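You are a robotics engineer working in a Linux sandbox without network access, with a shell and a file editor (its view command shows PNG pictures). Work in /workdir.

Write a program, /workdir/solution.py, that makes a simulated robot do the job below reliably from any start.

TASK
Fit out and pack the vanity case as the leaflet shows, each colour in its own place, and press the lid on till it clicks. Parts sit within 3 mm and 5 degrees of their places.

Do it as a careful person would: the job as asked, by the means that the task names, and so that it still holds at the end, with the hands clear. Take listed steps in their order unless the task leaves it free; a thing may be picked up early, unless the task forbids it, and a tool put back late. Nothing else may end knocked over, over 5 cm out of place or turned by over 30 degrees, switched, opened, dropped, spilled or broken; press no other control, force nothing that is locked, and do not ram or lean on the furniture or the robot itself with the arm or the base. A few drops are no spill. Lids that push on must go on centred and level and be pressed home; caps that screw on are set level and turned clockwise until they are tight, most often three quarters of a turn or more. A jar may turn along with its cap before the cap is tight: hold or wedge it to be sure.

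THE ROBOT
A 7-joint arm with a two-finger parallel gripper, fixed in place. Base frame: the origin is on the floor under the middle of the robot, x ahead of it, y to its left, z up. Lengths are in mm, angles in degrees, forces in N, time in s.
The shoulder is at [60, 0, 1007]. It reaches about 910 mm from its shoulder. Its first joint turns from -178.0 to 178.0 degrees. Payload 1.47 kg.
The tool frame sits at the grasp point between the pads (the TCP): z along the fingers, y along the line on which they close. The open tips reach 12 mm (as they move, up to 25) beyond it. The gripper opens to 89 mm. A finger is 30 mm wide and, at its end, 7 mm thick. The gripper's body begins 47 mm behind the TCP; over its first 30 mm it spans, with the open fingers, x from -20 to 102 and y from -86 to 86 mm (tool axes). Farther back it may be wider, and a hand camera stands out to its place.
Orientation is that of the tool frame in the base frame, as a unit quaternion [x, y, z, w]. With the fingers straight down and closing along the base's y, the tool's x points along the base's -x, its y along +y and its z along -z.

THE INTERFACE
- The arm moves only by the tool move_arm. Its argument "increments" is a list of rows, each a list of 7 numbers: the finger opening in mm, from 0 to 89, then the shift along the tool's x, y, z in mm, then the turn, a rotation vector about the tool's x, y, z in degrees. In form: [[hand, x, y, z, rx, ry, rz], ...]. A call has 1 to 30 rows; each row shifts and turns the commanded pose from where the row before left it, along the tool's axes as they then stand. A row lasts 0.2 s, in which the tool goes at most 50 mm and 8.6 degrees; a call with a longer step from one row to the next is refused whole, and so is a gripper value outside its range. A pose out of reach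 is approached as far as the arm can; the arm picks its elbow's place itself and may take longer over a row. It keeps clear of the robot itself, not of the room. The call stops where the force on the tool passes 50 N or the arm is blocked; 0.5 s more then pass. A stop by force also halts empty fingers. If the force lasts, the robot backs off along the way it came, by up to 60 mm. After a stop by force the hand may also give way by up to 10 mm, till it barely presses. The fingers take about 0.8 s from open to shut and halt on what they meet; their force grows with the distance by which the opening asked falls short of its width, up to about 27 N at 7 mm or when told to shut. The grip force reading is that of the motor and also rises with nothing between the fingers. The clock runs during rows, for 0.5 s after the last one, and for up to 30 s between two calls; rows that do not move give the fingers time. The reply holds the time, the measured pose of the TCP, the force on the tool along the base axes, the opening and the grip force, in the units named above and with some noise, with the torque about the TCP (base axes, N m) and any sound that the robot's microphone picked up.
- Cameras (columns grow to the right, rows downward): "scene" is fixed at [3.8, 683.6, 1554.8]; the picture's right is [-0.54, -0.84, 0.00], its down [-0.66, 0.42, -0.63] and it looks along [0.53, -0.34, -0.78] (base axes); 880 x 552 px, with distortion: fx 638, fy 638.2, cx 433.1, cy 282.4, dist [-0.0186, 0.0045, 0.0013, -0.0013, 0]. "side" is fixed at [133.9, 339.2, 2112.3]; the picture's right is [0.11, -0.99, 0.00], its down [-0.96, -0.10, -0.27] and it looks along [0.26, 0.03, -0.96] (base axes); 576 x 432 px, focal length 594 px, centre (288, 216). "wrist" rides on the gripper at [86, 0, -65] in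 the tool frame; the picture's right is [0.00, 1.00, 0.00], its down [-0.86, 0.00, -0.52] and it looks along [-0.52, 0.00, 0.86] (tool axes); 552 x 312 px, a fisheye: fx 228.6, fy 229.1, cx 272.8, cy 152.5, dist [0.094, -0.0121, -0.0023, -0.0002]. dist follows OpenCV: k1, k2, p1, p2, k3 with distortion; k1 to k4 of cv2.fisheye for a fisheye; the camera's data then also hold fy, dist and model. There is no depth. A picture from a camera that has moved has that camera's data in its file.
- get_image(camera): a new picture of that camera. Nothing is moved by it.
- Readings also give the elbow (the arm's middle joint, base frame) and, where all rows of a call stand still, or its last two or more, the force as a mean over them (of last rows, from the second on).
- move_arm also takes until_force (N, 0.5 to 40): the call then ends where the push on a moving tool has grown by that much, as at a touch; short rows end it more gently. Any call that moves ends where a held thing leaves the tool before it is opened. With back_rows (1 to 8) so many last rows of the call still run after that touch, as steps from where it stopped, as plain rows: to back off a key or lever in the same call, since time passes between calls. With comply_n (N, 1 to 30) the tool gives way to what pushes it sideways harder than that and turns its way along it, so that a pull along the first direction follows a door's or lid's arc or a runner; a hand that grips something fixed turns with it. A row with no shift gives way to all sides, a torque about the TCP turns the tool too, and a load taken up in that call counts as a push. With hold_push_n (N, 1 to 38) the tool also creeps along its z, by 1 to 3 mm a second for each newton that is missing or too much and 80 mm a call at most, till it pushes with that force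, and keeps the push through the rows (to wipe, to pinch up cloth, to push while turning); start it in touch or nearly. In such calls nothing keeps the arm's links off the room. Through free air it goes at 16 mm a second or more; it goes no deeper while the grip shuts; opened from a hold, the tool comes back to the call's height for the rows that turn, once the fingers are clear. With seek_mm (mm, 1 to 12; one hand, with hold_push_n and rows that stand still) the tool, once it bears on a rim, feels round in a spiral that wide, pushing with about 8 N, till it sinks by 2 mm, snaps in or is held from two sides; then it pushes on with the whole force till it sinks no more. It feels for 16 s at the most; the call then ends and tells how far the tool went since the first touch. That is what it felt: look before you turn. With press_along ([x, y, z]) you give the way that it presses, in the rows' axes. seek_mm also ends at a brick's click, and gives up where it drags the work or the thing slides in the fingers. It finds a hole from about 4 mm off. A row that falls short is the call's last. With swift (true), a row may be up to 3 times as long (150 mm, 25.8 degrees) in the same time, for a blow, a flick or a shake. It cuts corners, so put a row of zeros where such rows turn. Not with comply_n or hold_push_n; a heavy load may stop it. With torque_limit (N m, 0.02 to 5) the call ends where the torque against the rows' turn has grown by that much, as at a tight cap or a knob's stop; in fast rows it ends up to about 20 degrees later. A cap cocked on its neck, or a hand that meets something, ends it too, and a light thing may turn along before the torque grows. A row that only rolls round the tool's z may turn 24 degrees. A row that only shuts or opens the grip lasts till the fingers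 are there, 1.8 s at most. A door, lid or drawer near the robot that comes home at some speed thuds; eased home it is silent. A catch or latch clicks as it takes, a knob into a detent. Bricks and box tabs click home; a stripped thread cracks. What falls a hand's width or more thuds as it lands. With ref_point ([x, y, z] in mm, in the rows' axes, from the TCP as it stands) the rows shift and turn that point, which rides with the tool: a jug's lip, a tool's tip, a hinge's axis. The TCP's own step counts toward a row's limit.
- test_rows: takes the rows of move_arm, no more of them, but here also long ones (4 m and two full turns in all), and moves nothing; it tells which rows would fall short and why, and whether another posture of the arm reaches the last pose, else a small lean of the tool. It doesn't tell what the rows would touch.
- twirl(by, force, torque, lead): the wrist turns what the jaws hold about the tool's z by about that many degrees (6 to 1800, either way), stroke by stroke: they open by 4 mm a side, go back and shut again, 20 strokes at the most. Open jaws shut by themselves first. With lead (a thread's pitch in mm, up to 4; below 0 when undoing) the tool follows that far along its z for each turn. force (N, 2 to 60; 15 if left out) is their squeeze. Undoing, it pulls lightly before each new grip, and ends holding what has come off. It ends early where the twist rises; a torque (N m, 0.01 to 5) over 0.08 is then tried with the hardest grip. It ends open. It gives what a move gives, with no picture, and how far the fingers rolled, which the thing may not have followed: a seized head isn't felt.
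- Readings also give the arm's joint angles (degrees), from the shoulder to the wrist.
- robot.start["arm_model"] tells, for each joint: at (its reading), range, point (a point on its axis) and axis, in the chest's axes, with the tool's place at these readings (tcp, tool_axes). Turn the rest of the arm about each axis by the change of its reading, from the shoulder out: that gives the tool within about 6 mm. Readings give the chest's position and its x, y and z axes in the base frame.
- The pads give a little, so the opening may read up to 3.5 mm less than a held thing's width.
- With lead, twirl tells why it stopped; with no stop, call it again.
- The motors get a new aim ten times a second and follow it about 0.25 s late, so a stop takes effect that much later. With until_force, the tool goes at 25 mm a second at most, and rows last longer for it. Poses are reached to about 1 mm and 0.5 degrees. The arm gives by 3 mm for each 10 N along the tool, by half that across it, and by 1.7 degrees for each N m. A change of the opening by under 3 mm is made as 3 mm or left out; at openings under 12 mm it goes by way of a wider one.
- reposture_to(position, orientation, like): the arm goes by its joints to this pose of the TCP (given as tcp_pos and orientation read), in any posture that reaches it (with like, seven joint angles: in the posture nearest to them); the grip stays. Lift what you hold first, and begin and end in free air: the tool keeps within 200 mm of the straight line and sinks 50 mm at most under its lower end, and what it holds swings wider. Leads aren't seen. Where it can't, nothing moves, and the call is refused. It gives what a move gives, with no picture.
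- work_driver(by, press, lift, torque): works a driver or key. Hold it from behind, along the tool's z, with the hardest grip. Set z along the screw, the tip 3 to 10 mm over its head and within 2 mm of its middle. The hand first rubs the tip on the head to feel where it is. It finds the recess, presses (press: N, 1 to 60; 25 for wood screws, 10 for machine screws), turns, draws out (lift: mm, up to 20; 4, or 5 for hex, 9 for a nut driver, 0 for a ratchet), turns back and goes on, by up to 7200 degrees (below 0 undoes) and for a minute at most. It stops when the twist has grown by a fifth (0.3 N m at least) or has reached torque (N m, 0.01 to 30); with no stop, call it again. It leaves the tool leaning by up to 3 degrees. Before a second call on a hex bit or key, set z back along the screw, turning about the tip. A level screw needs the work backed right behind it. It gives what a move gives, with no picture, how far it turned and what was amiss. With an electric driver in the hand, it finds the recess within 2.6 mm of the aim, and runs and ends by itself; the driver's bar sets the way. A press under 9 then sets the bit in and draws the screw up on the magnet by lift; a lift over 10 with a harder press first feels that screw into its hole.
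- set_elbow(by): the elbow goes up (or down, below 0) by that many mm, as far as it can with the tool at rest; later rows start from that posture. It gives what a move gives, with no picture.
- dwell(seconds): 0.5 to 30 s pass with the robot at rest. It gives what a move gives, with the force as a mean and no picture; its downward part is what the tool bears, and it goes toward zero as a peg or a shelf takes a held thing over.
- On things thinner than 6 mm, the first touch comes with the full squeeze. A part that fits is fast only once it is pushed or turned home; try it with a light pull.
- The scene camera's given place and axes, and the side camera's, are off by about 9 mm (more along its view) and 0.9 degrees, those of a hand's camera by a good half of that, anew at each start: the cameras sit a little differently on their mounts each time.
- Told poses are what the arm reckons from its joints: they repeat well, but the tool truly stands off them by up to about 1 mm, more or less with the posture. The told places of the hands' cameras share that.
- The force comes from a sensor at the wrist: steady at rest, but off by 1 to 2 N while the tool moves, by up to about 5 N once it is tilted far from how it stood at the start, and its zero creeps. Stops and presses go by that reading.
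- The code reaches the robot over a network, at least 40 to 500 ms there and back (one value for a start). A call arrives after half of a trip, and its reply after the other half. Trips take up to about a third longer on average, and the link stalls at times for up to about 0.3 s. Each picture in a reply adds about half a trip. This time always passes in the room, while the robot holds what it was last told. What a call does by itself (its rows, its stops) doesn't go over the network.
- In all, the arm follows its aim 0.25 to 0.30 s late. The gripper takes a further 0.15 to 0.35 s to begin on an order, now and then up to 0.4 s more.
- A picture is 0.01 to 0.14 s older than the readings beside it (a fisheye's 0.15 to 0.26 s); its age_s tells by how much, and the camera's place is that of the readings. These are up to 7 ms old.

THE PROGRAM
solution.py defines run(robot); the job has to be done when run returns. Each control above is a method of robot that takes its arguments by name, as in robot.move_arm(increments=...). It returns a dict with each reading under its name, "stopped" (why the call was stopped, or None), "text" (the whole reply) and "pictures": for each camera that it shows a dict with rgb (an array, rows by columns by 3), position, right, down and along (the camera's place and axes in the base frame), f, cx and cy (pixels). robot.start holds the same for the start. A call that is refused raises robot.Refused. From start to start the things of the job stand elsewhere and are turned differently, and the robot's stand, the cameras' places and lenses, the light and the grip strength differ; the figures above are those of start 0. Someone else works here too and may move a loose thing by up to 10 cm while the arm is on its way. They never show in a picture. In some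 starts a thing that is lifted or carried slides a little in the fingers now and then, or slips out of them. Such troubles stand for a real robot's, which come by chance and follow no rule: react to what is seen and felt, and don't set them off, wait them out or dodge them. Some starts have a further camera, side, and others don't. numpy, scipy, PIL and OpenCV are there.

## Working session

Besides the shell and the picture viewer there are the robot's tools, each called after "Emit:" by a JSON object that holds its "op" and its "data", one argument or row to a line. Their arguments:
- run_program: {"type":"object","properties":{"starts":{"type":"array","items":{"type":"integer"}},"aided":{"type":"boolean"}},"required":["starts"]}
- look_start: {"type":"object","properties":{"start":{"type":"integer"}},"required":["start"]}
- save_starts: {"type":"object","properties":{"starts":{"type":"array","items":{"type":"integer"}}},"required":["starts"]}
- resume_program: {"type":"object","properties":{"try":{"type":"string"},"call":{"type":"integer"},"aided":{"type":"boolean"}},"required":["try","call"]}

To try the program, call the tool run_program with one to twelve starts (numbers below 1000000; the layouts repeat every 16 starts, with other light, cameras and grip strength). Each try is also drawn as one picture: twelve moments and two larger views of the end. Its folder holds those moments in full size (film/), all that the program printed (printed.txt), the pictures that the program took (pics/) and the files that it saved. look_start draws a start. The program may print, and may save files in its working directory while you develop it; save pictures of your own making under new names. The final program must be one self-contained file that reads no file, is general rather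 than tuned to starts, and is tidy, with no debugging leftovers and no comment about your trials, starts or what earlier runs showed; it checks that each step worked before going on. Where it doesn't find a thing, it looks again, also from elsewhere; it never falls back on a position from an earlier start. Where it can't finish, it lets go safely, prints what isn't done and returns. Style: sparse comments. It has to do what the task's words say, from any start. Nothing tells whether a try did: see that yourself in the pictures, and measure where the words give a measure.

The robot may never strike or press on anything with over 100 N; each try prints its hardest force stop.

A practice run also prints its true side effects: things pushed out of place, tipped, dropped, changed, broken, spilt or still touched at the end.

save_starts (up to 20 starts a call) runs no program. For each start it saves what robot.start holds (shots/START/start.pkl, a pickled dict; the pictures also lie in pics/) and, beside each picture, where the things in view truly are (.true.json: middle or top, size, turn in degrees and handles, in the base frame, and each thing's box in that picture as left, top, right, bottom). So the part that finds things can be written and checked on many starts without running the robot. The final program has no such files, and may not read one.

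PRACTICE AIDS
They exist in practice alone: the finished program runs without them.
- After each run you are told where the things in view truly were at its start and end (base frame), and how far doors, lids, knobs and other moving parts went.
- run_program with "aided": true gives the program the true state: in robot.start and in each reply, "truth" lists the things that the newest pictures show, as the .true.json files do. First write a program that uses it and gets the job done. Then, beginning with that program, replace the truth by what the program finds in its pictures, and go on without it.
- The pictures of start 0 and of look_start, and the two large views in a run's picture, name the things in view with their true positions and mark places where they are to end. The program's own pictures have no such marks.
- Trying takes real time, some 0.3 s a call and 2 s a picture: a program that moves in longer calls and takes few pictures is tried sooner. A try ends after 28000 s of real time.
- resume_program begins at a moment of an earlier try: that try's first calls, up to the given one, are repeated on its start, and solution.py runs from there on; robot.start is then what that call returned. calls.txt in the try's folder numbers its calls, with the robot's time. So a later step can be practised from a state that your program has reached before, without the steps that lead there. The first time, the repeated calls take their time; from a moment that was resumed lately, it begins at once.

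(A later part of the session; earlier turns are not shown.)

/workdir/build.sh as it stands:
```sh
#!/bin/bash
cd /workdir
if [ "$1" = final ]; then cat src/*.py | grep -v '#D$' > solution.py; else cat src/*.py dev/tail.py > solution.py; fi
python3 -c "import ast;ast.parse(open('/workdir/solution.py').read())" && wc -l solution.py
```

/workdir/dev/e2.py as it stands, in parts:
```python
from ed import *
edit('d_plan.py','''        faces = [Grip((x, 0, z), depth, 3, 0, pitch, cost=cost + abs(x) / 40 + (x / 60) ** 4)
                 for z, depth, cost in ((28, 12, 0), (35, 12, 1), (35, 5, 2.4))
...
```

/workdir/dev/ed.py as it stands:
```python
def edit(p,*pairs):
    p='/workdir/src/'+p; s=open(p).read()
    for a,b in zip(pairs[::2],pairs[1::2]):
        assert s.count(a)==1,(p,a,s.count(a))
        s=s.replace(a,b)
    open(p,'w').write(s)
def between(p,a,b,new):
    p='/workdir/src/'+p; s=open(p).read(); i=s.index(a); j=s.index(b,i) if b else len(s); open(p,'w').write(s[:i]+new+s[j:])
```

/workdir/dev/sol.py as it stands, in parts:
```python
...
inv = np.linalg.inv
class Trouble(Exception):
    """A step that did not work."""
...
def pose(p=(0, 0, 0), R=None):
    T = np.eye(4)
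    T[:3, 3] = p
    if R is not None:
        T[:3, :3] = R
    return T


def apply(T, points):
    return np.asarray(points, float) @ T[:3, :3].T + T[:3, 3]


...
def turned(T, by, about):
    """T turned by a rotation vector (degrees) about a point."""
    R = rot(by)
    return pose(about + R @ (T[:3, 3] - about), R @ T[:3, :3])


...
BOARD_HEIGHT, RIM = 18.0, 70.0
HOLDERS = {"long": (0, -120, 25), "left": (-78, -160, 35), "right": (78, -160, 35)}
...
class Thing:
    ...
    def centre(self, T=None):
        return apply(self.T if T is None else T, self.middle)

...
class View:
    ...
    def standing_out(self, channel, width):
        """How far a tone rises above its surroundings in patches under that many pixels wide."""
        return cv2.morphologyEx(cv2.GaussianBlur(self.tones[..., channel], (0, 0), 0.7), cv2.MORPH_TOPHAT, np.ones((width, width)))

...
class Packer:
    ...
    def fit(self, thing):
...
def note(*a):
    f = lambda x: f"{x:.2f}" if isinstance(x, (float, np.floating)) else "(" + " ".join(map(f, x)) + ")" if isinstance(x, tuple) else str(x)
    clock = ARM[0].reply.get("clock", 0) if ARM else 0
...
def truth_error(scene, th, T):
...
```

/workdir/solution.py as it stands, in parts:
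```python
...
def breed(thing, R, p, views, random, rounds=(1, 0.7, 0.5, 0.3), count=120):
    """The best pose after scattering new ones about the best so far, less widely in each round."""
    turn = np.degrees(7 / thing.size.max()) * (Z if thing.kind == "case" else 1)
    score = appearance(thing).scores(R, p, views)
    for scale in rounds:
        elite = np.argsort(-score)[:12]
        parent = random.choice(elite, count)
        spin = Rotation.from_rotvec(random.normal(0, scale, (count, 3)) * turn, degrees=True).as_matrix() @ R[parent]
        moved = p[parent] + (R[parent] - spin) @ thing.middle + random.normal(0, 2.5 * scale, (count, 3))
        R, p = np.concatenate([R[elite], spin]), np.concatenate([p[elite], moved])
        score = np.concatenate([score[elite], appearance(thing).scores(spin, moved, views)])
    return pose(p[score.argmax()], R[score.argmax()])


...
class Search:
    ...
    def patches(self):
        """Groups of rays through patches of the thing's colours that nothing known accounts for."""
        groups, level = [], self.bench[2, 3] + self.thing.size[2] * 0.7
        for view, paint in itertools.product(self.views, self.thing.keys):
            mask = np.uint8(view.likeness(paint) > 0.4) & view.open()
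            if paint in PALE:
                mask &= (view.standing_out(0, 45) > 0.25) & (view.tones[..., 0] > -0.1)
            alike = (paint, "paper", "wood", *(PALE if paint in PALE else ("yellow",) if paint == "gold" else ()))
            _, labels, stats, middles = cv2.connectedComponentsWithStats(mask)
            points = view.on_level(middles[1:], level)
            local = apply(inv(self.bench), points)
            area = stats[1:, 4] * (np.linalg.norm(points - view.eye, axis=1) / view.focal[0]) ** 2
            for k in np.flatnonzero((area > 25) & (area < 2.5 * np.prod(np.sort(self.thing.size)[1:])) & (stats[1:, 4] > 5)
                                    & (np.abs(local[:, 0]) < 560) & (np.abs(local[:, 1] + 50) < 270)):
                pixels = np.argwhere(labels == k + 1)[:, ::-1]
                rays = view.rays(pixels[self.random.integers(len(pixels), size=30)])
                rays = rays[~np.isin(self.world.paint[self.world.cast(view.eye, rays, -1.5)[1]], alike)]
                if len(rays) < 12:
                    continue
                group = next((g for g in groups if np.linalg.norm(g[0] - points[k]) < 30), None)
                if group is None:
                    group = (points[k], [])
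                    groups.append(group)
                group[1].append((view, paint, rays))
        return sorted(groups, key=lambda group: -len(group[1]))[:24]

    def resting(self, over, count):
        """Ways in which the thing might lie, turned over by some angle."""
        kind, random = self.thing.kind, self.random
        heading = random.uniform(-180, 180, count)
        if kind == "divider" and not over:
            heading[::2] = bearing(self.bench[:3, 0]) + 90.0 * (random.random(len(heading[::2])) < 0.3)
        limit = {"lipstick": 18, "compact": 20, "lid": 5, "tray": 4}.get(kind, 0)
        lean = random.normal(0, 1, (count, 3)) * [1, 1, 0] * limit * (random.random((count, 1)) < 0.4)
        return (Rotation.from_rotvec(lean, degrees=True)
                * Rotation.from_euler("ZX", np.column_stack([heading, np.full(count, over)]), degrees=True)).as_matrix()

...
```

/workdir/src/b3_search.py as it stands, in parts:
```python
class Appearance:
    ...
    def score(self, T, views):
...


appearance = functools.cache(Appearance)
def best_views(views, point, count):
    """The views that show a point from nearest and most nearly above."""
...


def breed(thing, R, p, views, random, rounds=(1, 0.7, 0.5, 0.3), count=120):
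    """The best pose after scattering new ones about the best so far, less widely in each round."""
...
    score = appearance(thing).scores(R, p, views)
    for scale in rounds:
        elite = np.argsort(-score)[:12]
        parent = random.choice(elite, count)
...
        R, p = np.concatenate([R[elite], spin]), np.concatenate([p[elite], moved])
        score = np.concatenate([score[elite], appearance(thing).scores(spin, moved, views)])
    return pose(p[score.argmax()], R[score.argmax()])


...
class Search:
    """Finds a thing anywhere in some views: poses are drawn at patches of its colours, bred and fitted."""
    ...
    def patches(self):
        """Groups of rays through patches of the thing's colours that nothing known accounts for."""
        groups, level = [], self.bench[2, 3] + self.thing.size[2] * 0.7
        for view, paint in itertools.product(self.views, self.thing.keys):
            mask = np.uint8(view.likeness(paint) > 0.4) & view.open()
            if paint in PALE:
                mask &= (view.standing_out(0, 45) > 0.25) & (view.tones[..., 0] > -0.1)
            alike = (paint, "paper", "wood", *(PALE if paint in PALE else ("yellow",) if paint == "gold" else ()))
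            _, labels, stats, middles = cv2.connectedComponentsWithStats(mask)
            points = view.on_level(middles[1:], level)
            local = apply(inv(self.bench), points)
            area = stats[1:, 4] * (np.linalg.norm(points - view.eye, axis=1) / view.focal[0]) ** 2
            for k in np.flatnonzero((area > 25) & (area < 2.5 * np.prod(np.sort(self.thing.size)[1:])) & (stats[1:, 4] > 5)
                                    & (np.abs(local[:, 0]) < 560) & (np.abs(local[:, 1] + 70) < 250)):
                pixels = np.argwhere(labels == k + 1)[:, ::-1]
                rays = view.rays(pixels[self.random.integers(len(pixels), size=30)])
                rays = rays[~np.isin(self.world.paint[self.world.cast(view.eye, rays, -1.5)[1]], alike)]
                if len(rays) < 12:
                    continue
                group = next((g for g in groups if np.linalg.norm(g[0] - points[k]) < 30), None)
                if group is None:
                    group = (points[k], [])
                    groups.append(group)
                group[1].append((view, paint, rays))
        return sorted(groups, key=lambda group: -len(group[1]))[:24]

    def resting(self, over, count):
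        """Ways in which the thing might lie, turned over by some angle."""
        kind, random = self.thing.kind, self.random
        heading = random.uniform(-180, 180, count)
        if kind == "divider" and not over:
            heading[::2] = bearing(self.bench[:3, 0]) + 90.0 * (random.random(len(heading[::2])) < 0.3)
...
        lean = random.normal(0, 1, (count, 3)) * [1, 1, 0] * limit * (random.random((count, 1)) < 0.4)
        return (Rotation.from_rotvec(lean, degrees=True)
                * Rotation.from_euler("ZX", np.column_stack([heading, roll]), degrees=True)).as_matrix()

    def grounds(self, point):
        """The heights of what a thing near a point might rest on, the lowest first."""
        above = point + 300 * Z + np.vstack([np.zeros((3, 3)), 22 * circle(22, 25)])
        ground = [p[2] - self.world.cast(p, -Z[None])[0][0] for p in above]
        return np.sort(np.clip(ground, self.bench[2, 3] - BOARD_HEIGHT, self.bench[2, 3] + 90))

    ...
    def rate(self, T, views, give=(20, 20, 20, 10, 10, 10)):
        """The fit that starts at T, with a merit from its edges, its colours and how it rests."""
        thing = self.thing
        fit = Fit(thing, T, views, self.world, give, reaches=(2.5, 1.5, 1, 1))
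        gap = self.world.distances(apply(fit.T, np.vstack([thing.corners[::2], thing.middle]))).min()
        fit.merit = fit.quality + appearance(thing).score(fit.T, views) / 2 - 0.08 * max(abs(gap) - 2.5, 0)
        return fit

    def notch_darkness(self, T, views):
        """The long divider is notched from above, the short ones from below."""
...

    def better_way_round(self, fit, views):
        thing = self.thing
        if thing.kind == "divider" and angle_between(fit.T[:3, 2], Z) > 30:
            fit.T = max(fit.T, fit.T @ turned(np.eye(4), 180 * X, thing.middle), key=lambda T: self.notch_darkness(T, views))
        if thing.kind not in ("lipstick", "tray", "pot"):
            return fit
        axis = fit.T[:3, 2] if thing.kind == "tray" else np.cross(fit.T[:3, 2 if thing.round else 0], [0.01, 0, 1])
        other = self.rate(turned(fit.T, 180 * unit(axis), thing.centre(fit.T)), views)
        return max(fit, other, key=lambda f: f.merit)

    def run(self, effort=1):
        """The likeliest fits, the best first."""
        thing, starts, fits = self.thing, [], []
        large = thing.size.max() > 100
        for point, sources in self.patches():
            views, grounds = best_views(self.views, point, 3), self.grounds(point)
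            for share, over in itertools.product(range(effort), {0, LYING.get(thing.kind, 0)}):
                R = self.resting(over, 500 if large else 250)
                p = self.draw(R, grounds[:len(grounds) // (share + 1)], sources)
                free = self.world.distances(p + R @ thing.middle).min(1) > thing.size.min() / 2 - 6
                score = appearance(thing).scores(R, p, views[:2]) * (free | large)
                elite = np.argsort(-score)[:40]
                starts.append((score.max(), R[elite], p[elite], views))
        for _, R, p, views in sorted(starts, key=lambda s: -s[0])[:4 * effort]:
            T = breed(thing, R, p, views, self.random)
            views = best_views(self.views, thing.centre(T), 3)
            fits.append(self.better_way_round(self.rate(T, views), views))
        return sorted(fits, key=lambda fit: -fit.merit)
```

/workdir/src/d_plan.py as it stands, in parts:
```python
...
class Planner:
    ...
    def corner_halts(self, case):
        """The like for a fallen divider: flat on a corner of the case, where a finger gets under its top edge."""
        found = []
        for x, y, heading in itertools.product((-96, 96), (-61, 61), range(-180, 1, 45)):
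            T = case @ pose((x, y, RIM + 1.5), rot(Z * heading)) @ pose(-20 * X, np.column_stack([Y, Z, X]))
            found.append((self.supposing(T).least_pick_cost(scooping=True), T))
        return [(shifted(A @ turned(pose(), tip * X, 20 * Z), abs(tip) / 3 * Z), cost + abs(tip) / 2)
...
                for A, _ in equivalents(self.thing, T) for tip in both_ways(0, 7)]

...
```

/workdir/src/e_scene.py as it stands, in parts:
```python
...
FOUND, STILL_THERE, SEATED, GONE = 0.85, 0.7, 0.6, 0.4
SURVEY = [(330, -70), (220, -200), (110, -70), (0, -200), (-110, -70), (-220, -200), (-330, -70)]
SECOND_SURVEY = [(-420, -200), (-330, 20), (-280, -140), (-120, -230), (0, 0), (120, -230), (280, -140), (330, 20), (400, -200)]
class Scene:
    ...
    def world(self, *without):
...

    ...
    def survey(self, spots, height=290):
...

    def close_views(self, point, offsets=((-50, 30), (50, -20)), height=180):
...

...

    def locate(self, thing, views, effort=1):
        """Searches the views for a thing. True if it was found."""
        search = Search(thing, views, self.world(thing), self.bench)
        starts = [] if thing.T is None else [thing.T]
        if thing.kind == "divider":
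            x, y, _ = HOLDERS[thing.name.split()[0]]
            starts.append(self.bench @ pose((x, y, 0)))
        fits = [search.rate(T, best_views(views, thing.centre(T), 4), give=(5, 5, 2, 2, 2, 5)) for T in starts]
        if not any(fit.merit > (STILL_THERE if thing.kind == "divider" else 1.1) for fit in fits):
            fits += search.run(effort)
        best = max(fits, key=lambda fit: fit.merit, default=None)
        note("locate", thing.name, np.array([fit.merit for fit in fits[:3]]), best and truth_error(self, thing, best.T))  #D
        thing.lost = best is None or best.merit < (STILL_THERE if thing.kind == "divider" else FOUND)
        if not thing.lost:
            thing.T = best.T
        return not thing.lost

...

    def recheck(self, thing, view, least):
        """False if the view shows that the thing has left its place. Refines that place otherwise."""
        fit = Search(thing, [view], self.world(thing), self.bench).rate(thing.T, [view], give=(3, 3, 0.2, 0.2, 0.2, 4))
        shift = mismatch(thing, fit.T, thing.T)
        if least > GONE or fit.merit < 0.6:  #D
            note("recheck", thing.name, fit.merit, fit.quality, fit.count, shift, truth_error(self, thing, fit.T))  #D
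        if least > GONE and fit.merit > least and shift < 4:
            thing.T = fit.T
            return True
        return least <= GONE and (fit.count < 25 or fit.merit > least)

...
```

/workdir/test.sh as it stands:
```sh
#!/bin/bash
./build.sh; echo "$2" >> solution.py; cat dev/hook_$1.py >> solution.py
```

```bash
cd /workdir/dev && python3 - <<'E'
from ed import *
edit('d_plan.py','itertools.product((-96, 96), (-61, 61), range(-180, 1, 15))','itertools.product((-96, 96), (-61, 61), range(-180, 1, 45))',
'for cost, T in sorted(found, key=lambda place: place[0])[:16]\n                for A','for cost, T in found\n                for A')
edit('b3_search.py',
'''    turn = np.degrees(7 / thing.size.max()) * (Z if thing.kind == "case" else 1)
''','''    turn = np.degrees(7 / thing.size.max()) * np.array({"case": Z, "divider": (4, 1, 1)}.get(thing.kind, 1))
    shift = (10, 2.5, 2.5) if thing.kind == "divider" else 2.5
''',
'''        spin = Rotation.from_rotvec(random.normal(0, scale, (count, 3)) * turn, degrees=True).as_matrix() @ R[parent]
        moved = p[parent] + (R[parent] - spin) @ thing.middle + random.normal(0, 2.5 * scale, (count, 3))
''','''        spin = R[parent] @ Rotation.from_rotvec(random.normal(0, scale, (count, 3)) * turn, degrees=True).as_matrix()
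        moved = p[parent] + (R[parent] - spin) @ thing.middle + np.einsum("kij,kj->ki", spin, random.normal(0, scale, (count, 3)) * shift)
''',
'''        limit = {"lipstick": 18, "compact": 20, "lid": 5, "tray": 4}.get(kind, 0)
''','''        limit = {"lipstick": 18, "compact": 20, "lid": 5, "tray": 4, "divider": over / 12}.get(kind, 0)
        roll = over + random.normal(0, 22, count) * (kind == "divider" and over > 0) * (random.random(count) < 0.6)
''',
'np.column_stack([heading, np.full(count, over)])','np.column_stack([heading, roll])',
'(np.abs(local[:, 0]) < 560) & (np.abs(local[:, 1] + 50) < 270)','(np.abs(local[:, 0]) < 560) & (np.abs(local[:, 1] + 70) < 250)')
E
export OMP_NUM_THREADS=1; (python3 t25.py 0 > /tmp/a0.txt 2>&1 &) ; python3 t25.py 1 > /tmp/a1.txt 2>&1; sleep 60; cat /tmp/a0.txt /tmp/a1.txt
```

```text
    5 48 21 right [  75. -137.   14.] 105 [-3.64  0.62  1.88] e 1.4 dt -1 notch 17.0 0.0 3s
    5 54 21 right [  68. -118.   10.] 90 [-1.95  0.45  2.01] e 2.2 dt 1 notch 14.9 0.2 4s
    6 64 13 long  [ -1. -91.  20.] 0 [-2.15  0.18  1.5 ] e 0.9 dt 1 notch 10.3 -1.8 5s
    6 64 43 left  [ -79. -161.   20.] 0 [1.66 1.66] e 1.2 dt 0 notch 0.7 0.2 0s
    6 64 49 right [  77. -160.   20.] 0 [1.65 1.65] e 0.8 dt 0 notch 0.8 0.4 0s
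BAD 6 66 13 long  [  -0. -115.   32.] 0 [-3.27  1.53] e 7.1 dt 1 notch 1.1 -2.4 0s
    6 66 20 left  [ -76. -112.    9.] 91 [-3.53  0.39  1.98] e 1.9 dt 1 notch 13.9 -0.0 3s
    6 66 23 left  [ -75. -113.    9.] 92 [1.97 0.31] e 1.9 dt 0 notch 17.0 0.1 0s
    6 66 26 left  [ -72. -116.    9.] 92 [1.96 0.55] e 2.1 dt 0 notch 16.2 0.1 0s
    6 66 43 left  [ -69. -116.    9.] 92 [2.   0.54] e 1.4 dt 0 notch 16.5 0.1 0s
    6 70 13 long  [  -1. -110.   12.] 82 [-3.02  0.4   1.93] e 2.0 dt -1 notch 36.7 0.2 4s
    6 70 15 long  [ -36. -103.    8.] 67 [0.57 0.5  1.64] e 1.7 dt -0 notch 37.9 -0.2 3s
    6 70 17 left  [ -77. -160.   19.] 0 [1.73 1.73] e 1.1 dt 0 notch -0.1 -0.2 0s
    6 70 23 right [  78. -161.   19.] 0 [1.59 1.62] e 1.9 dt 0 notch 0.3 -0.2 0s
    7 64 13 long  [  -1. -107.   20.] 0 [-2.84  0.41  1.58] e 0.8 dt 1 notch 10.9 0.7 5s
    7 64 15 long  [ -86. -107.   20.] 0 [1.54 0.41] e 0.7 dt 0 notch 8.7 -0.7 0s
    7 64 22 left  [ -62. -121.   20.] 0 [-2.58  0.34  1.55] e 0.9 dt 0 notch 0.9 -0.1 4s
    7 64 29 right [  74. -144.   20.] 0 [-4.71  0.43  1.57] e 1.4 dt 0 notch 1.3 0.2 3s
    7 66 13 long  [ -0. -94.  20.] 0 [-1.85  0.19  1.58] e 2.0 dt 1 notch 13.3 -0.2 4s
    7 66 15 long  [-44. -94.  20.] 0 [1.63 0.21] e 2.2 dt 0 notch 10.0 0.6 0s
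    7 66 19 long  [ -39. -101.   20.] 0 [1.44 0.25] e 0.6 dt 4 notch 11.5 6.0 0s
    7 70 13 long  [   1. -110.   19.] 0 [-3.06  0.28  1.71] e 3.0 dt 1 notch 12.5 2.2 4s
    7 70 20 left  [ -74. -139.   19.] 0 [-4.15  0.42  1.74] e 2.5 dt 1 notch 1.7 0.5 3s
    7 70 27 right [  73. -143.   19.] 0 [-4.73  0.45  1.7 ] e 2.2 dt 0 notch 0.3 -0.2 4s
    8 66 13 long  [  -1. -132.   12.] 118 [-2.98  0.67  1.71] e 2.0 dt 1 notch 26.0 0.0 3s
    8 66 15 left  [ -78. -158.   21.] 0 [1.66 1.66] e 2.9 dt 0 notch -0.5 0.0 0s
BAD 8 66 22 long  [   1. -128.   21.] 180 [0.24 0.53 1.71] e 3.2 dt -179 notch 0.4 -2.4 3s
    8 66 28 left  [-219. -159.   21.] 0 [1.5  0.46] e 0.5 dt 5 notch 1.1 0.7 0s
    8 66 31 left  [-202. -134.    2.] 90 [-4.46  0.37  1.8 ] e 0.8 dt 3 notch 8.6 0.0 3s
    8 66 35 left  [-76.  41.  72.] 90 [1.82 0.  ] e 2.1 dt 0 notch 15.1 0.1 0s
    8 66 40 left  [-219. -175.    2.] 90 [0.42 0.42 1.85] e 2.2 dt 2 notch 11.1 -0.0 2s
    8 66 44 left  [-69.  36.  72.] 90 [1.85 0.  ] e 2.4 dt 1 notch 16.6 0.1 0s
    8 72 13 long  [  0. -94.  10.] 64 [-3.22  0.33  1.72] e 0.8 dt -3 notch 32.2 -0.1 5s
BAD 8 72 15 long  [-44. -94.  10.] 66 [1.6  0.24] e 2.4 dt 6 notch 29.3 -0.1 0s
    8 72 18 long  [-44. -91.  20.] 0 [0.42 0.16 1.62] e 1.7 dt 0 notch 9.7 1.2 4s
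    8 72 22 long  [-162. -120.   20.] 0 [1.56 0.76] e 0.9 dt 0 notch 11.2 1.8 0s
    8 72 27 long  [ 160. -121.   20.] 0 [1.51 0.73] e 2.2 dt 3 notch 8.9 1.4 0s
    8 72 34 left  [ -88. -113.    8.] 90 [-3.34  0.38  1.99] e 1.4 dt -1 notch 15.1 0.1 3s
    8 72 38 left  [70. 34. 71.] 90 [1.85 0.  ] e 1.4 dt -0 notch 23.7 0.5 0s
BAD 8 72 41 left  [77. 40. 71.] 90 [0.42 0.   1.05] e 364.0 dt -87 notch -0.0 -0.0 4s
    8 72 46 left  [-140. -118.    1.] 90 [0.17 0.33 1.92] e 0.8 dt -1 notch 12.0 0.0 2s
    8 72 50 left  [-69.  36.  71.] 90 [1.83 0.  ] e 0.7 dt 1 notch 16.1 0.1 0s
BAD 8 72 53 left  [-83.  46.  71.] 90 [0.27 0.   1.62] e 560.9 dt -19 notch 0.9 0.5 3s
    5 57 15 long  [-260. -140.   21.] 0 [1.69 0.19] e 1.8 dt 0 notch 9.0 2.7 0s
    8 71 16 long  [ -4. -99.  12.] 98 [-3.19  0.66  1.93] e 1.4 dt -2 notch 25.3 -0.2 4s
    8 71 25 long  [-56. -96.  10.] 92 [1.7  0.39] e 0.2 dt 3 notch 32.4 -0.5 0s
    8 71 29 long  [69. 35. 71.] 90 [1.82 0.66] e 0.8 dt -0 notch 29.4 -0.4 0s
BAD 8 71 32 long  [75. 41. 71.] 90 [0.43 0.66 1.44] e 165.3 dt -17 notch 0.9 1.0 4s
BAD 8 71 35 long  [81. 46. 71.] 90 [0.44 0.64 1.18] e 275.9 dt -8 notch 0.3 0.0 5s
BAD 8 71 38 long  [86. 51. 71.] 90 [0.44 0.61 0.96] e 268.0 dt -8 notch 0.3 -0.0 4s
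BAD 8 71 41 long  [92. 58. 71.] 90 [0.44 0.   1.49] e 11.4 dt -0 notch 0.3 -0.1 4s
    8 71 44 long  [99. 63. 71.] 90 [0.41 0.   1.74] e 0.6 dt -0 notch 29.6 0.0 4s
BAD 8 73 13 long  [   2. -101.   11.] 99 [-2.78  0.79] e 20.5 dt -99 notch -0.0 -0.2 0s
BAD 8 73 18 long  [ 53. -94.  10.] 92 [0.8  0.42] e 6.2 dt 8 notch 30.5 0.9 0s
    8 73 21 long  [  52. -115.   10.] 90 [0.42 0.22 1.95] e 1.3 dt -0 notch 45.7 0.5 3s
    8 73 24 long  [  54. -106.   10.] 90 [0.34 0.47 1.96] e 1.6 dt -1 notch 40.4 -0.3 4s
    8 73 28 long  [-77.  39.  70.] 90 [1.74 0.  ] e 1.8 dt 1 notch 19.0 0.1 0s
BAD 8 73 31 long  [-85.  47.  70.] 90 [0.3  0.   1.39] e 558.8 dt -3 notch 0.1 0.0 5s
```

```bash
cd /workdir/dev && python3 - <<'E'
from ed import *
edit('b3_search.py',
'(view.standing_out(0, 45) > 0.25)','(view.standing_out(0, 45 if paint == "silver" else 80) > 0.25)',
'''        return np.sort(np.clip(ground,''','''        if self.thing.size[0] > 100 and np.all(np.abs(apply(inv(self.bench), point)[:2]) < (150, 115)):
            ground += [self.bench[2, 3] + RIM] * 5
        return np.sort(np.clip(ground,''',
'''            fit.T = max(fit.T, fit.T @ turned(np.eye(4), 180 * X, thing.middle), key=lambda T: self.notch_darkness(T, views))
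''','''            fit.T = max(fit.T, fit.T @ turned(np.eye(4), 180 * X, thing.middle), key=lambda T: self.notch_darkness(T, views))
            fit.merit -= 0.5 * (self.notch_darkness(fit.T, views) < 3)
''',
'''        fit.merit = fit.quality + appearance(thing).score(fit.T, views) / 2 - 0.08 * max(abs(gap) - 2.5, 0)
''','''        distance = min((np.linalg.norm(view.eye - thing.centre(fit.T)) for view in views), default=0)
        fit.merit = fit.quality + appearance(thing).score(fit.T, views) / 2 - 0.08 * max(abs(gap) - 2.5, 0) - max(distance - 400, 0) / 300
''',
'''        for _, R, p, views in sorted(starts, key=lambda s: -s[0])[:4 * effort]:
            T = breed(thing, R, p, views, self.random)
            views''','''        bred = [breed(thing, R, p, views, self.random) for _, R, p, views in sorted(starts, key=lambda s: -s[0])[:4 * effort]]
        if thing.T is not None:
            bred.append(breed(thing, thing.T[None, :3, :3], thing.T[None, :3, 3], best_views(self.views, thing.centre(), 3),
                              self.random, (3, 2, 2, 1.5, 1, 0.7, 0.5, 0.3)))
        for T in bred:
            views''')
between('e_scene.py','    def locate(self, thing, views, effort=1):','    def recheck(','''    def locate(self, thing, views, effort=1, least=FOUND):
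        """Searches the views for a thing. True if it was found."""
        search = Search(thing, views, self.world(thing), self.bench)
        starts = [] if thing.T is None else [thing.T]
        if thing.kind == "divider":
            x, y, _ = HOLDERS[thing.name.split()[0]]
            starts.append(self.bench @ pose((x, y, 0)))
        fits = [search.rate(T, best_views(views, thing.centre(T), 4), give=(5, 5, 2, 2, 2, 5)) for T in starts]
        if not any(fit.merit > (1.1 if thing.T is None else PLAIN.get(thing.kind, 1.1)) for fit in fits):
            fits += search.run(effort)
        best = max(fits, key=lambda fit: fit.merit, default=None)
        note("locate", thing.name, np.array(sorted(fit.merit for fit in fits)[::-1][:3]), best and truth_error(self, thing, best.T))  #D
        thing.lost = best is None or best.merit < least
        if not thing.lost:
            thing.T = best.T
        return not thing.lost

    def find(self, thing, near=None):
        """Looks for a thing about a point, then all over the bench."""
        views, least = [], 1.3 if thing.kind == "divider" else FOUND
        if near is not None:
            x, y, _ = apply(inv(self.bench), near)
            near = apply(self.bench, (np.clip(x, -420, 420), np.clip(y, -260, 80), 30))
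            for offsets, height in ((((-50, 30), (50, -20)), 180), (((90, 50), (0, -80), (-90, -30)), 220)):
                views += self.close_views(near, offsets, height)
                if self.locate(thing, views, 2, least):
                    return
        for spots, height, demand in ((SURVEY, 290, least), (SECOND_SURVEY, 230, FOUND)):
            views += self.survey(spots, height)
            if self.locate(thing, views, 3, demand):
                return
        raise Trouble(f"the {thing.name} was not found")

''')
edit('e_scene.py','''SURVEY = [(330, -70)''','''PLAIN = {"divider": 1.7}
SURVEY = [(330, -70)''')
E
export OMP_NUM_THREADS=1; (python3 t25.py 0 > /tmp/a0.txt 2>&1 &) ; python3 t25.py 1 > /tmp/a1.txt 2>&1; sleep 100; cat /tmp/a0.txt /tmp/a1.txt
```

```text
    5 48 21 right [  75. -137.   14.] 105 [1.88 1.67 1.08] e 1.4 dt -1 notch 16.7 0.0 3s
    5 54 21 right [  68. -118.   10.] 90 [2.01 2.01 2.01] e 2.2 dt 1 notch 15.0 0.2 3s
    6 64 13 long  [ -1. -91.  20.] 0 [1.5  1.49 1.47] e 0.9 dt 1 notch 10.3 -1.9 3s
    6 64 43 left  [ -79. -161.   20.] 0 [1.69 1.66 1.66] e 1.1 dt 0 notch 0.8 0.2 3s
    6 64 49 right [  77. -160.   20.] 0 [1.65 1.65 1.65] e 0.8 dt 0 notch 0.8 0.4 4s
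    6 66 13 long  [  -0. -115.   32.] 0 [1.64 1.63 1.63] e 2.7 dt 1 notch 5.4 -0.9 5s
    6 66 20 left  [ -76. -112.    9.] 91 [1.98 0.71 0.7 ] e 1.9 dt 1 notch 13.8 -0.0 4s
    6 66 23 left  [ -75. -113.    9.] 92 [1.97 0.31] e 1.9 dt 0 notch 17.0 0.1 0s
    6 66 26 left  [ -72. -116.    9.] 92 [1.96 0.55] e 2.1 dt 0 notch 16.2 0.1 0s
    6 66 43 left  [ -69. -116.    9.] 92 [2.   0.54] e 1.4 dt 0 notch 16.5 0.1 0s
    6 70 13 long  [  -1. -110.   12.] 82 [1.94 1.94 0.93] e 2.0 dt -1 notch 36.7 0.2 4s
    6 70 15 long  [ -36. -103.    8.] 67 [1.64 1.64 1.63] e 1.7 dt -1 notch 37.9 -0.2 4s
    6 70 17 left  [ -77. -160.   19.] 0 [1.73 1.73] e 1.1 dt 0 notch -0.1 -0.2 0s
    6 70 23 right [  78. -161.   19.] 0 [1.62 1.62 1.59] e 2.1 dt 0 notch 0.0 -0.2 3s
    7 64 13 long  [  -1. -107.   20.] 0 [1.57 1.57 1.56] e 0.7 dt 1 notch 10.9 0.6 4s
    7 64 15 long  [ -86. -107.   20.] 0 [1.54 1.54 1.54] e 0.5 dt 0 notch 8.6 -0.6 3s
    7 64 22 left  [ -62. -121.   20.] 0 [1.54 0.34 0.26] e 0.9 dt 0 notch 1.1 -0.1 3s
    7 64 29 right [  74. -144.   20.] 0 [1.57 1.57 1.42] e 1.4 dt 0 notch 1.3 0.2 3s
    7 66 13 long  [ -0. -94.  20.] 0 [1.58 1.58 1.58] e 1.9 dt 1 notch 13.3 -0.2 5s
    7 66 15 long  [-44. -94.  20.] 0 [1.63 1.62 1.62] e 2.2 dt 0 notch 10.0 0.6 4s
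    7 66 19 long  [ -39. -101.   20.] 0 [1.5  1.48 1.48] e 1.2 dt 0 notch 10.1 -0.2 5s
    7 70 13 long  [   1. -110.   19.] 0 [1.71 1.71 1.7 ] e 3.0 dt 1 notch 12.5 2.2 5s
    7 70 20 left  [ -74. -139.   19.] 0 [1.74 1.51 0.62] e 2.4 dt 1 notch 1.9 0.5 3s
    7 70 27 right [  73. -143.   19.] 0 [1.7  1.56 0.45] e 2.3 dt 1 notch 0.3 -0.3 3s
    8 66 13 long  [  -1. -132.   12.] 118 [1.71 0.67 0.51] e 2.0 dt 0 notch 25.9 0.0 3s
    8 66 15 left  [ -78. -158.   21.] 0 [1.66 1.66 1.66] e 2.9 dt 0 notch -0.5 0.0 2s
BAD 8 66 22 long  [   1. -128.   21.] 180 [1.71 1.71 1.25] e 3.2 dt -179 notch 0.4 -2.5 2s
    8 66 28 left  [-219. -159.   21.] 0 [1.55 1.51 1.51] e 2.1 dt 0 notch 0.3 0.1 2s
    8 66 31 left  [-202. -134.    2.] 90 [1.8  1.78 0.77] e 0.8 dt 2 notch 8.6 0.0 3s
    8 66 35 left  [-76.  41.  72.] 90 [1.82 0.  ] e 2.1 dt 0 notch 15.1 0.1 0s
    8 66 40 left  [-219. -175.    2.] 90 [1.85 1.83 1.82] e 2.2 dt 2 notch 11.1 -0.0 1s
    8 66 44 left  [-69.  36.  72.] 90 [1.85 0.  ] e 2.4 dt 1 notch 16.6 0.1 0s
    8 72 13 long  [  0. -94.  10.] 64 [1.73 1.72 1.08] e 0.8 dt -3 notch 32.2 -0.1 3s
    8 72 15 long  [-44. -94.  10.] 66 [1.73 1.73 1.72] e 1.3 dt -1 notch 38.0 -0.1 2s
    8 72 18 long  [-44. -91.  20.] 0 [1.62 1.62 1.62] e 1.8 dt 0 notch 9.6 1.3 3s
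    8 72 22 long  [-162. -120.   20.] 0 [1.58 1.58 1.58] e 0.8 dt 0 notch 11.1 1.7 3s
BAD 8 72 27 long  [ 160. -121.   20.] 0 [1.57 1.56 1.56] e 3.4 dt 7 notch 10.2 5.3 3s
    8 72 34 left  [ -88. -113.    8.] 90 [1.99 1.23 1.2 ] e 1.4 dt -0 notch 15.1 0.1 2s
    8 72 38 left  [70. 34. 71.] 90 [1.85 0.  ] e 1.4 dt -0 notch 23.7 0.5 0s
    8 72 41 left  [77. 40. 71.] 90 [1.82 1.14 1.07] e 1.0 dt -0 notch 23.5 -0.1 2s
    8 72 46 left  [-140. -118.    1.] 90 [1.94 1.89 0.33] e 0.9 dt -1 notch 12.1 0.0 2s
    8 72 50 left  [-69.  36.  71.] 90 [1.83 0.  ] e 0.7 dt 1 notch 16.1 0.1 0s
BAD 8 72 53 left  [-83.  46.  71.] 90 [1.15 1.01 0.58] e 329.5 dt -77 notch 0.0 -0.0 2s
    5 57 15 long  [-260. -140.   21.] 0 [1.7  1.69 1.55] e 2.0 dt 2 notch 8.5 1.1 4s
    8 71 16 long  [ -4. -99.  12.] 98 [1.92 1.92 1.91] e 1.3 dt -1 notch 25.3 -0.2 5s
    8 71 25 long  [-56. -96.  10.] 92 [1.7  0.39] e 0.2 dt 3 notch 32.4 -0.5 0s
    8 71 29 long  [69. 35. 71.] 90 [1.82 0.66] e 0.8 dt -0 notch 29.4 -0.4 0s
    8 71 32 long  [75. 41. 71.] 90 [1.81 0.66 0.43] e 1.0 dt -0 notch 32.8 0.0 4s
    8 71 35 long  [81. 46. 71.] 90 [1.8  1.   0.93] e 1.3 dt 0 notch 33.6 0.0 3s
    8 71 38 long  [86. 51. 71.] 90 [1.76 1.1  0.72] e 1.0 dt -0 notch 29.1 0.0 3s
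    8 71 41 long  [92. 58. 71.] 90 [1.79 0.7  0.67] e 0.6 dt -0 notch 28.3 0.1 3s
    8 71 44 long  [99. 63. 71.] 90 [1.77 1.74 0.9 ] e 0.6 dt -0 notch 29.6 0.0 3s
    8 73 13 long  [   2. -101.   11.] 99 [1.91 1.16 0.98] e 1.2 dt -1 notch 28.4 -0.4 5s
    8 73 18 long  [ 53. -94.  10.] 92 [1.84 0.94 0.87] e 1.1 dt 1 notch 40.4 0.7 4s
    8 73 21 long  [  52. -115.   10.] 90 [1.95 1.95 1.95] e 1.3 dt 0 notch 45.7 0.5 3s
    8 73 24 long  [  54. -106.   10.] 90 [1.97 1.94 1.91] e 1.6 dt 0 notch 40.7 -0.3 3s
    8 73 28 long  [-77.  39.  70.] 90 [1.74 0.  ] e 1.8 dt 1 notch 19.0 0.1 0s
BAD 8 73 31 long  [-85.  47.  70.] 90 [0.98 0.73 0.63] e 40.3 dt 0 notch 0.1 -0.4 3s
```

```bash
cd /workdir/dev && python3 - <<'E'
from ed import *
edit('e_scene.py','''        best = max(fits, key=lambda fit: fit.merit, default=None)
''','''        twins = [other for other in self.things if other is not thing and other.kind == thing.kind and not other.lost]
        fits = [fit for fit in fits if all(np.linalg.norm(other.centre() - thing.centre(fit.T)) > 10 for other in twins)]
        best = max(fits, key=lambda fit: fit.merit, default=None)
''')
E
cd ..; ./test.sh drop 'DROP, SHARE, TIP, STOP, SKIP = ("divider",), (0, 0.25), (7, 14), "bottle", ()'
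```

```text
2091 solution.py
```

Emit:
{"op": "run_program", "data": {
  "starts": [71,72,73,66],
  "aided": true
}}

```text
start 71: the program ran to its end; ended at 458 s after 95 calls; force stops 0; side effects: none; picture: runs/025_start71/film.png
truly, at the start (base frame, mm): long divider middle [549.0, 195.0, 778.0], turned -45.0 degrees; short divider middle [465.0, 222.0, 778.0], turned -45.0 degrees; short divider middle [576.0, 112.0, 778.0], turned -45.0 degrees; red mini polish bottle middle [431.0, 135.0, 767.0], turned 121.0 degrees; purple mini polish bottle middle [354.0, 368.0, 785.0], turned 134.0 degrees; teal mini polish bottle middle [313.0, 472.0, 785.0], turned -85.0 degrees; green travel pot middle [452.0, 293.0, 782.0], turned 134.0 degrees; blue travel pot middle [197.0, 415.0, 760.0], turned -133.0 degrees; yellow travel pot middle [366.0, 286.0, 782.0], turned -69.0 degrees; lift-out tray middle [473.0, 476.0, 775.0], turned -45.0 degrees; black square lipstick middle [624.0, -80.0, 750.0], turned 135.0 degrees; orange square lipstick middle [738.0, -147.0, 764.0], turned -40.0 degrees; silver square lipstick middle [727.0, 44.0, 768.0], turned 109.0 degrees; bronzer compact middle [781.0, -86.0, 766.0], turned -13.0 degrees; vanity case lid middle [829.0, 119.0, 793.0], turned -45.0 degrees; vanity case work board middle [591.0, 237.0, 755.0], turned -45.0 degrees
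truly, at the end (base frame, mm): long divider middle [561.0, 208.0, 767.0], turned -45.0 degrees; short divider middle [465.0, 222.0, 778.0], turned -45.0 degrees; short divider middle [576.0, 112.0, 778.0], turned -45.0 degrees; red mini polish bottle middle [431.0, 135.0, 767.0], turned 121.0 degrees; purple mini polish bottle middle [354.0, 368.0, 785.0], turned 134.0 degrees; teal mini polish bottle middle [313.0, 472.0, 785.0], turned -85.0 degrees; green travel pot middle [452.0, 293.0, 782.0], turned 134.0 degrees; blue travel pot middle [197.0, 415.0, 760.0], turned -133.0 degrees; yellow travel pot middle [366.0, 286.0, 782.0], turned -69.0 degrees; lift-out tray middle [473.0, 476.0, 775.0], turned -45.0 degrees; black square lipstick middle [624.0, -80.0, 750.0], turned 135.0 degrees; orange square lipstick middle [677.0, -18.0, 768.0], turned -45.0 degrees; silver square lipstick middle [727.0, 44.0, 768.0], turned 109.0 degrees; bronzer compact middle [781.0, -86.0, 766.0], turned -13.0 degrees; vanity case lid middle [829.0, 119.0, 793.0], turned -45.0 degrees; vanity case work board middle [591.0, 237.0, 755.0], turned -45.0 degrees
long divider: test drop
long divider: there is no way to grip it
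long divider: there is no way to grip it
long divider: there is no way to grip it
long divider: there is no way to grip it
long divider: there is no way to grip it
long divider: there is no way to grip it
long divider: there is no way to grip it
long divider: there is no way to grip it
long divider: there is no way to grip it
Stopped: the long divider could not be put in its place
Not done: long divider, left short divider, right short divider, red bottle, purple bottle, teal bottle, green pot, blue pot, yellow pot, tray, silver lipstick, orange lipstick, black lipstick, compact, lid

start 72: the program ran to its end; ended at 992 s after 372 calls; force stops 0; side effects: none; picture: runs/025_start72/film.png
truly, at the start (base frame, mm): long divider middle [549.0, 266.0, 778.0], turned -45.0 degrees; short divider middle [465.0, 293.0, 778.0], turned -45.0 degrees; short divider middle [576.0, 182.0, 778.0], turned -45.0 degrees; red mini polish bottle middle [378.0, 495.0, 785.0], turned 165.0 degrees; purple mini polish bottle middle [586.0, 544.0, 785.0], turned -76.0 degrees; teal mini polish bottle middle [391.0, 309.0, 785.0], turned -150.0 degrees; green travel pot middle [365.0, 358.0, 782.0], turned -45.0 degrees; blue travel pot middle [189.0, 481.0, 759.0], turned -137.0 degrees; yellow travel pot middle [300.0, 515.0, 782.0], turned 106.0 degrees; lift-out tray middle [427.0, 595.0, 775.0], turned 136.0 degrees; black square lipstick middle [800.0, 69.0, 768.0], turned 127.0 degrees; orange square lipstick middle [748.0, -2.0, 768.0], turned -53.0 degrees; silver square lipstick middle [733.0, 199.0, 768.0], turned 7.0 degrees; bronzer compact middle [634.0, 32.0, 766.0], turned 96.0 degrees; vanity case lid middle [899.0, 176.0, 790.0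], turned 42.0 degrees
truly, at the end (base frame, mm): long divider middle [635.0, 351.0, 783.0], turned -45.0 degrees; short divider middle [610.0, 376.0, 783.0], turned 45.0 degrees; short divider middle [659.0, 327.0, 783.0], turned 45.0 degrees; red mini polish bottle middle [378.0, 495.0, 785.0], turned 165.0 degrees; purple mini polish bottle middle [586.0, 544.0, 785.0], turned -76.0 degrees; teal mini polish bottle middle [391.0, 309.0, 785.0], turned -150.0 degrees; green travel pot middle [365.0, 358.0, 782.0], turned -45.0 degrees; blue travel pot middle [189.0, 481.0, 759.0], turned -137.0 degrees; yellow travel pot middle [300.0, 515.0, 782.0], turned 106.0 degrees; lift-out tray middle [427.0, 595.0, 775.0], turned 136.0 degrees; black square lipstick middle [800.0, 69.0, 768.0], turned 127.0 degrees; orange square lipstick middle [748.0, -2.0, 768.0], turned -53.0 degrees; silver square lipstick middle [733.0, 199.0, 768.0], turned 7.0 degrees; bronzer compact middle [634.0, 32.0, 766.0], turned 96.0 degrees; vanity case lid middle [900.0, 176.0, 790.0], turned 42.0 degrees; vanity case work board middle [591.0, 308.0, 755.0], turned -45.0 degrees
long divider: the arm stopped: stopped in row 7: the held thing left the tool; the commanded pose is now the measured one
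long divider: test drop
long divider: there is no way to grip it
long divider: the arm stopped: stopped in row 21: the held thing left the tool; the commanded pose is now the measured one
long divider: it has slid in the fingers
left short divider: test drop
left short divider: there is no way to grip it
left short divider: it has slid in the fingers
right short divider: test drop
Not done: red bottle, purple bottle, teal bottle, green pot, blue pot, yellow pot, tray, silver lipstick, orange lipstick, black lipstick, compact, lid

start 73: the program ran to its end; ended at 1079 s after 469 calls; force stops 0; side effects: none; picture: runs/025_start73/film.png
truly, at the start (base frame, mm): long divider middle [549.0, 195.0, 778.0], turned -45.0 degrees; short divider middle [465.0, 222.0, 778.0], turned -45.0 degrees; short divider middle [576.0, 112.0, 778.0], turned -45.0 degrees; red mini polish bottle middle [413.0, 218.0, 785.0], turned 64.0 degrees; purple mini polish bottle middle [477.0, 132.0, 785.0], turned -135.0 degrees; teal mini polish bottle middle [297.0, 295.0, 785.0], turned -176.0 degrees; green travel pot middle [257.0, 482.0, 759.0], turned -134.0 degrees; blue travel pot middle [189.0, 417.0, 759.0], turned 46.0 degrees; yellow travel pot middle [406.0, 346.0, 782.0], turned 10.0 degrees; lift-out tray middle [473.0, 476.0, 775.0], turned -45.0 degrees; black square lipstick middle [614.0, -12.0, 768.0], turned 49.0 degrees; orange square lipstick middle [675.0, -133.0, 750.0], turned -42.0 degrees; silver square lipstick middle [720.0, 44.0, 768.0], turned 134.0 degrees; bronzer compact middle [533.0, 65.0, 766.0], turned -10.0 degrees; vanity case lid middle [829.0, 119.0, 793.0], turned -45.0 degrees
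truly, at the end (base frame, mm): long divider middle [633.0, 279.0, 783.0], turned 135.0 degrees; short divider middle [608.0, 304.0, 783.0], turned 45.0 degrees; short divider middle [657.0, 254.0, 783.0], turned 45.0 degrees; red mini polish bottle middle [413.0, 218.0, 785.0], turned 64.0 degrees; purple mini polish bottle middle [477.0, 132.0, 785.0], turned -135.0 degrees; teal mini polish bottle middle [297.0, 295.0, 785.0], turned -176.0 degrees; green travel pot middle [257.0, 482.0, 759.0], turned -134.0 degrees; blue travel pot middle [189.0, 417.0, 759.0], turned 46.0 degrees; yellow travel pot middle [406.0, 346.0, 782.0], turned 10.0 degrees; lift-out tray middle [473.0, 476.0, 775.0], turned -45.0 degrees; black square lipstick middle [614.0, -12.0, 768.0], turned 49.0 degrees; orange square lipstick middle [675.0, -133.0, 750.0], turned -42.0 degrees; silver square lipstick middle [720.0, 44.0, 768.0], turned 134.0 degrees; bronzer compact middle [533.0, 65.0, 766.0], turned -10.0 degrees; vanity case lid middle [829.0, 119.0, 793.0], turned -45.0 degrees; vanity case work board middle [591.0, 237.0, 755.0], turned -45.0 degrees
long divider: test drop
long divider: there is no way to grip it
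long divider: it has slid in the fingers
left short divider: test drop
left short divider: it has slid in the fingers
left short divider: it has slid in the fingers
right short divider: test drop
right short divider: it has slid in the fingers
right short divider: it has slid in the fingers
right short divider: it has slid in the fingers
Not done: red bottle, purple bottle, teal bottle, green pot, blue pot, yellow pot, tray, silver lipstick, orange lipstick, black lipstick, compact, lid

start 66: the program ran to its end; ended at 436 s after 82 calls; force stops 0; side effects: none; picture: runs/025_start66/film.png
truly, at the start (base frame, mm): long divider middle [584.0, 160.0, 778.0], turned -45.0 degrees; short divider middle [501.0, 187.0, 778.0], turned -45.0 degrees; short divider middle [611.0, 76.0, 778.0], turned -45.0 degrees; red mini polish bottle middle [397.0, 215.0, 785.0], turned 128.0 degrees; purple mini polish bottle middle [304.0, 261.0, 767.0], turned -49.0 degrees; teal mini polish bottle middle [436.0, 178.0, 785.0], turned 147.0 degrees; green travel pot middle [489.0, 141.0, 782.0], turned 114.0 degrees; blue travel pot middle [363.0, 408.0, 782.0], turned 165.0 degrees; yellow travel pot middle [459.0, 323.0, 782.0], turned 65.0 degrees; lift-out tray middle [508.0, 441.0, 775.0], turned -45.0 degrees; black square lipstick middle [692.0, -83.0, 768.0], turned -100.0 degrees; orange square lipstick middle [734.0, 24.0, 768.0], turned 13.0 degrees; silver square lipstick middle [571.0, -26.0, 750.0], turned 130.0 degrees; bronzer compact middle [793.0, -131.0, 766.0], turned 87.0 degrees; vanity case lid middle [865.0, 84.0, 793.0], turned -45.0 degrees; vanity case work board middle [626.0, 202.0, 755.0], turned -45.0 degrees
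truly, at the end (base frame, mm): long divider middle [603.0, 178.0, 768.0], turned -45.0 degrees; short divider middle [501.0, 187.0, 778.0], turned -45.0 degrees; short divider middle [611.0, 76.0, 778.0], turned -45.0 degrees; red mini polish bottle middle [397.0, 215.0, 785.0], turned 128.0 degrees; purple mini polish bottle middle [304.0, 261.0, 767.0], turned -49.0 degrees; teal mini polish bottle middle [436.0, 178.0, 785.0], turned 147.0 degrees; green travel pot middle [489.0, 141.0, 782.0], turned 115.0 degrees; blue travel pot middle [363.0, 408.0, 782.0], turned 165.0 degrees; yellow travel pot middle [459.0, 323.0, 782.0], turned 66.0 degrees; lift-out tray middle [508.0, 441.0, 775.0], turned -45.0 degrees; black square lipstick middle [692.0, -83.0, 768.0], turned -100.0 degrees; orange square lipstick middle [734.0, 24.0, 768.0], turned 13.0 degrees; silver square lipstick middle [571.0, -26.0, 750.0], turned 130.0 degrees; bronzer compact middle [793.0, -131.0, 766.0], turned 87.0 degrees; vanity case lid middle [865.0, 84.0, 793.0], turned -45.0 degrees; vanity case work board middle [626.0, 202.0, 755.0], turned -45.0 degrees
long divider: test drop
long divider: there is no way to grip it
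long divider: there is no way to grip it
long divider: there is no way to grip it
long divider: there is no way to grip it
long divider: there is no way to grip it
long divider: there is no way to grip it
long divider: there is no way to grip it
long divider: there is no way to grip it
long divider: there is no way to grip it
Stopped: the long divider could not be put in its place
Not done: long divider, left short divider, right short divider, red bottle, purple bottle, teal bottle, green pot, blue pot, yellow pot, tray, silver lipstick, orange lipstick, black lipstick, compact, lid
```

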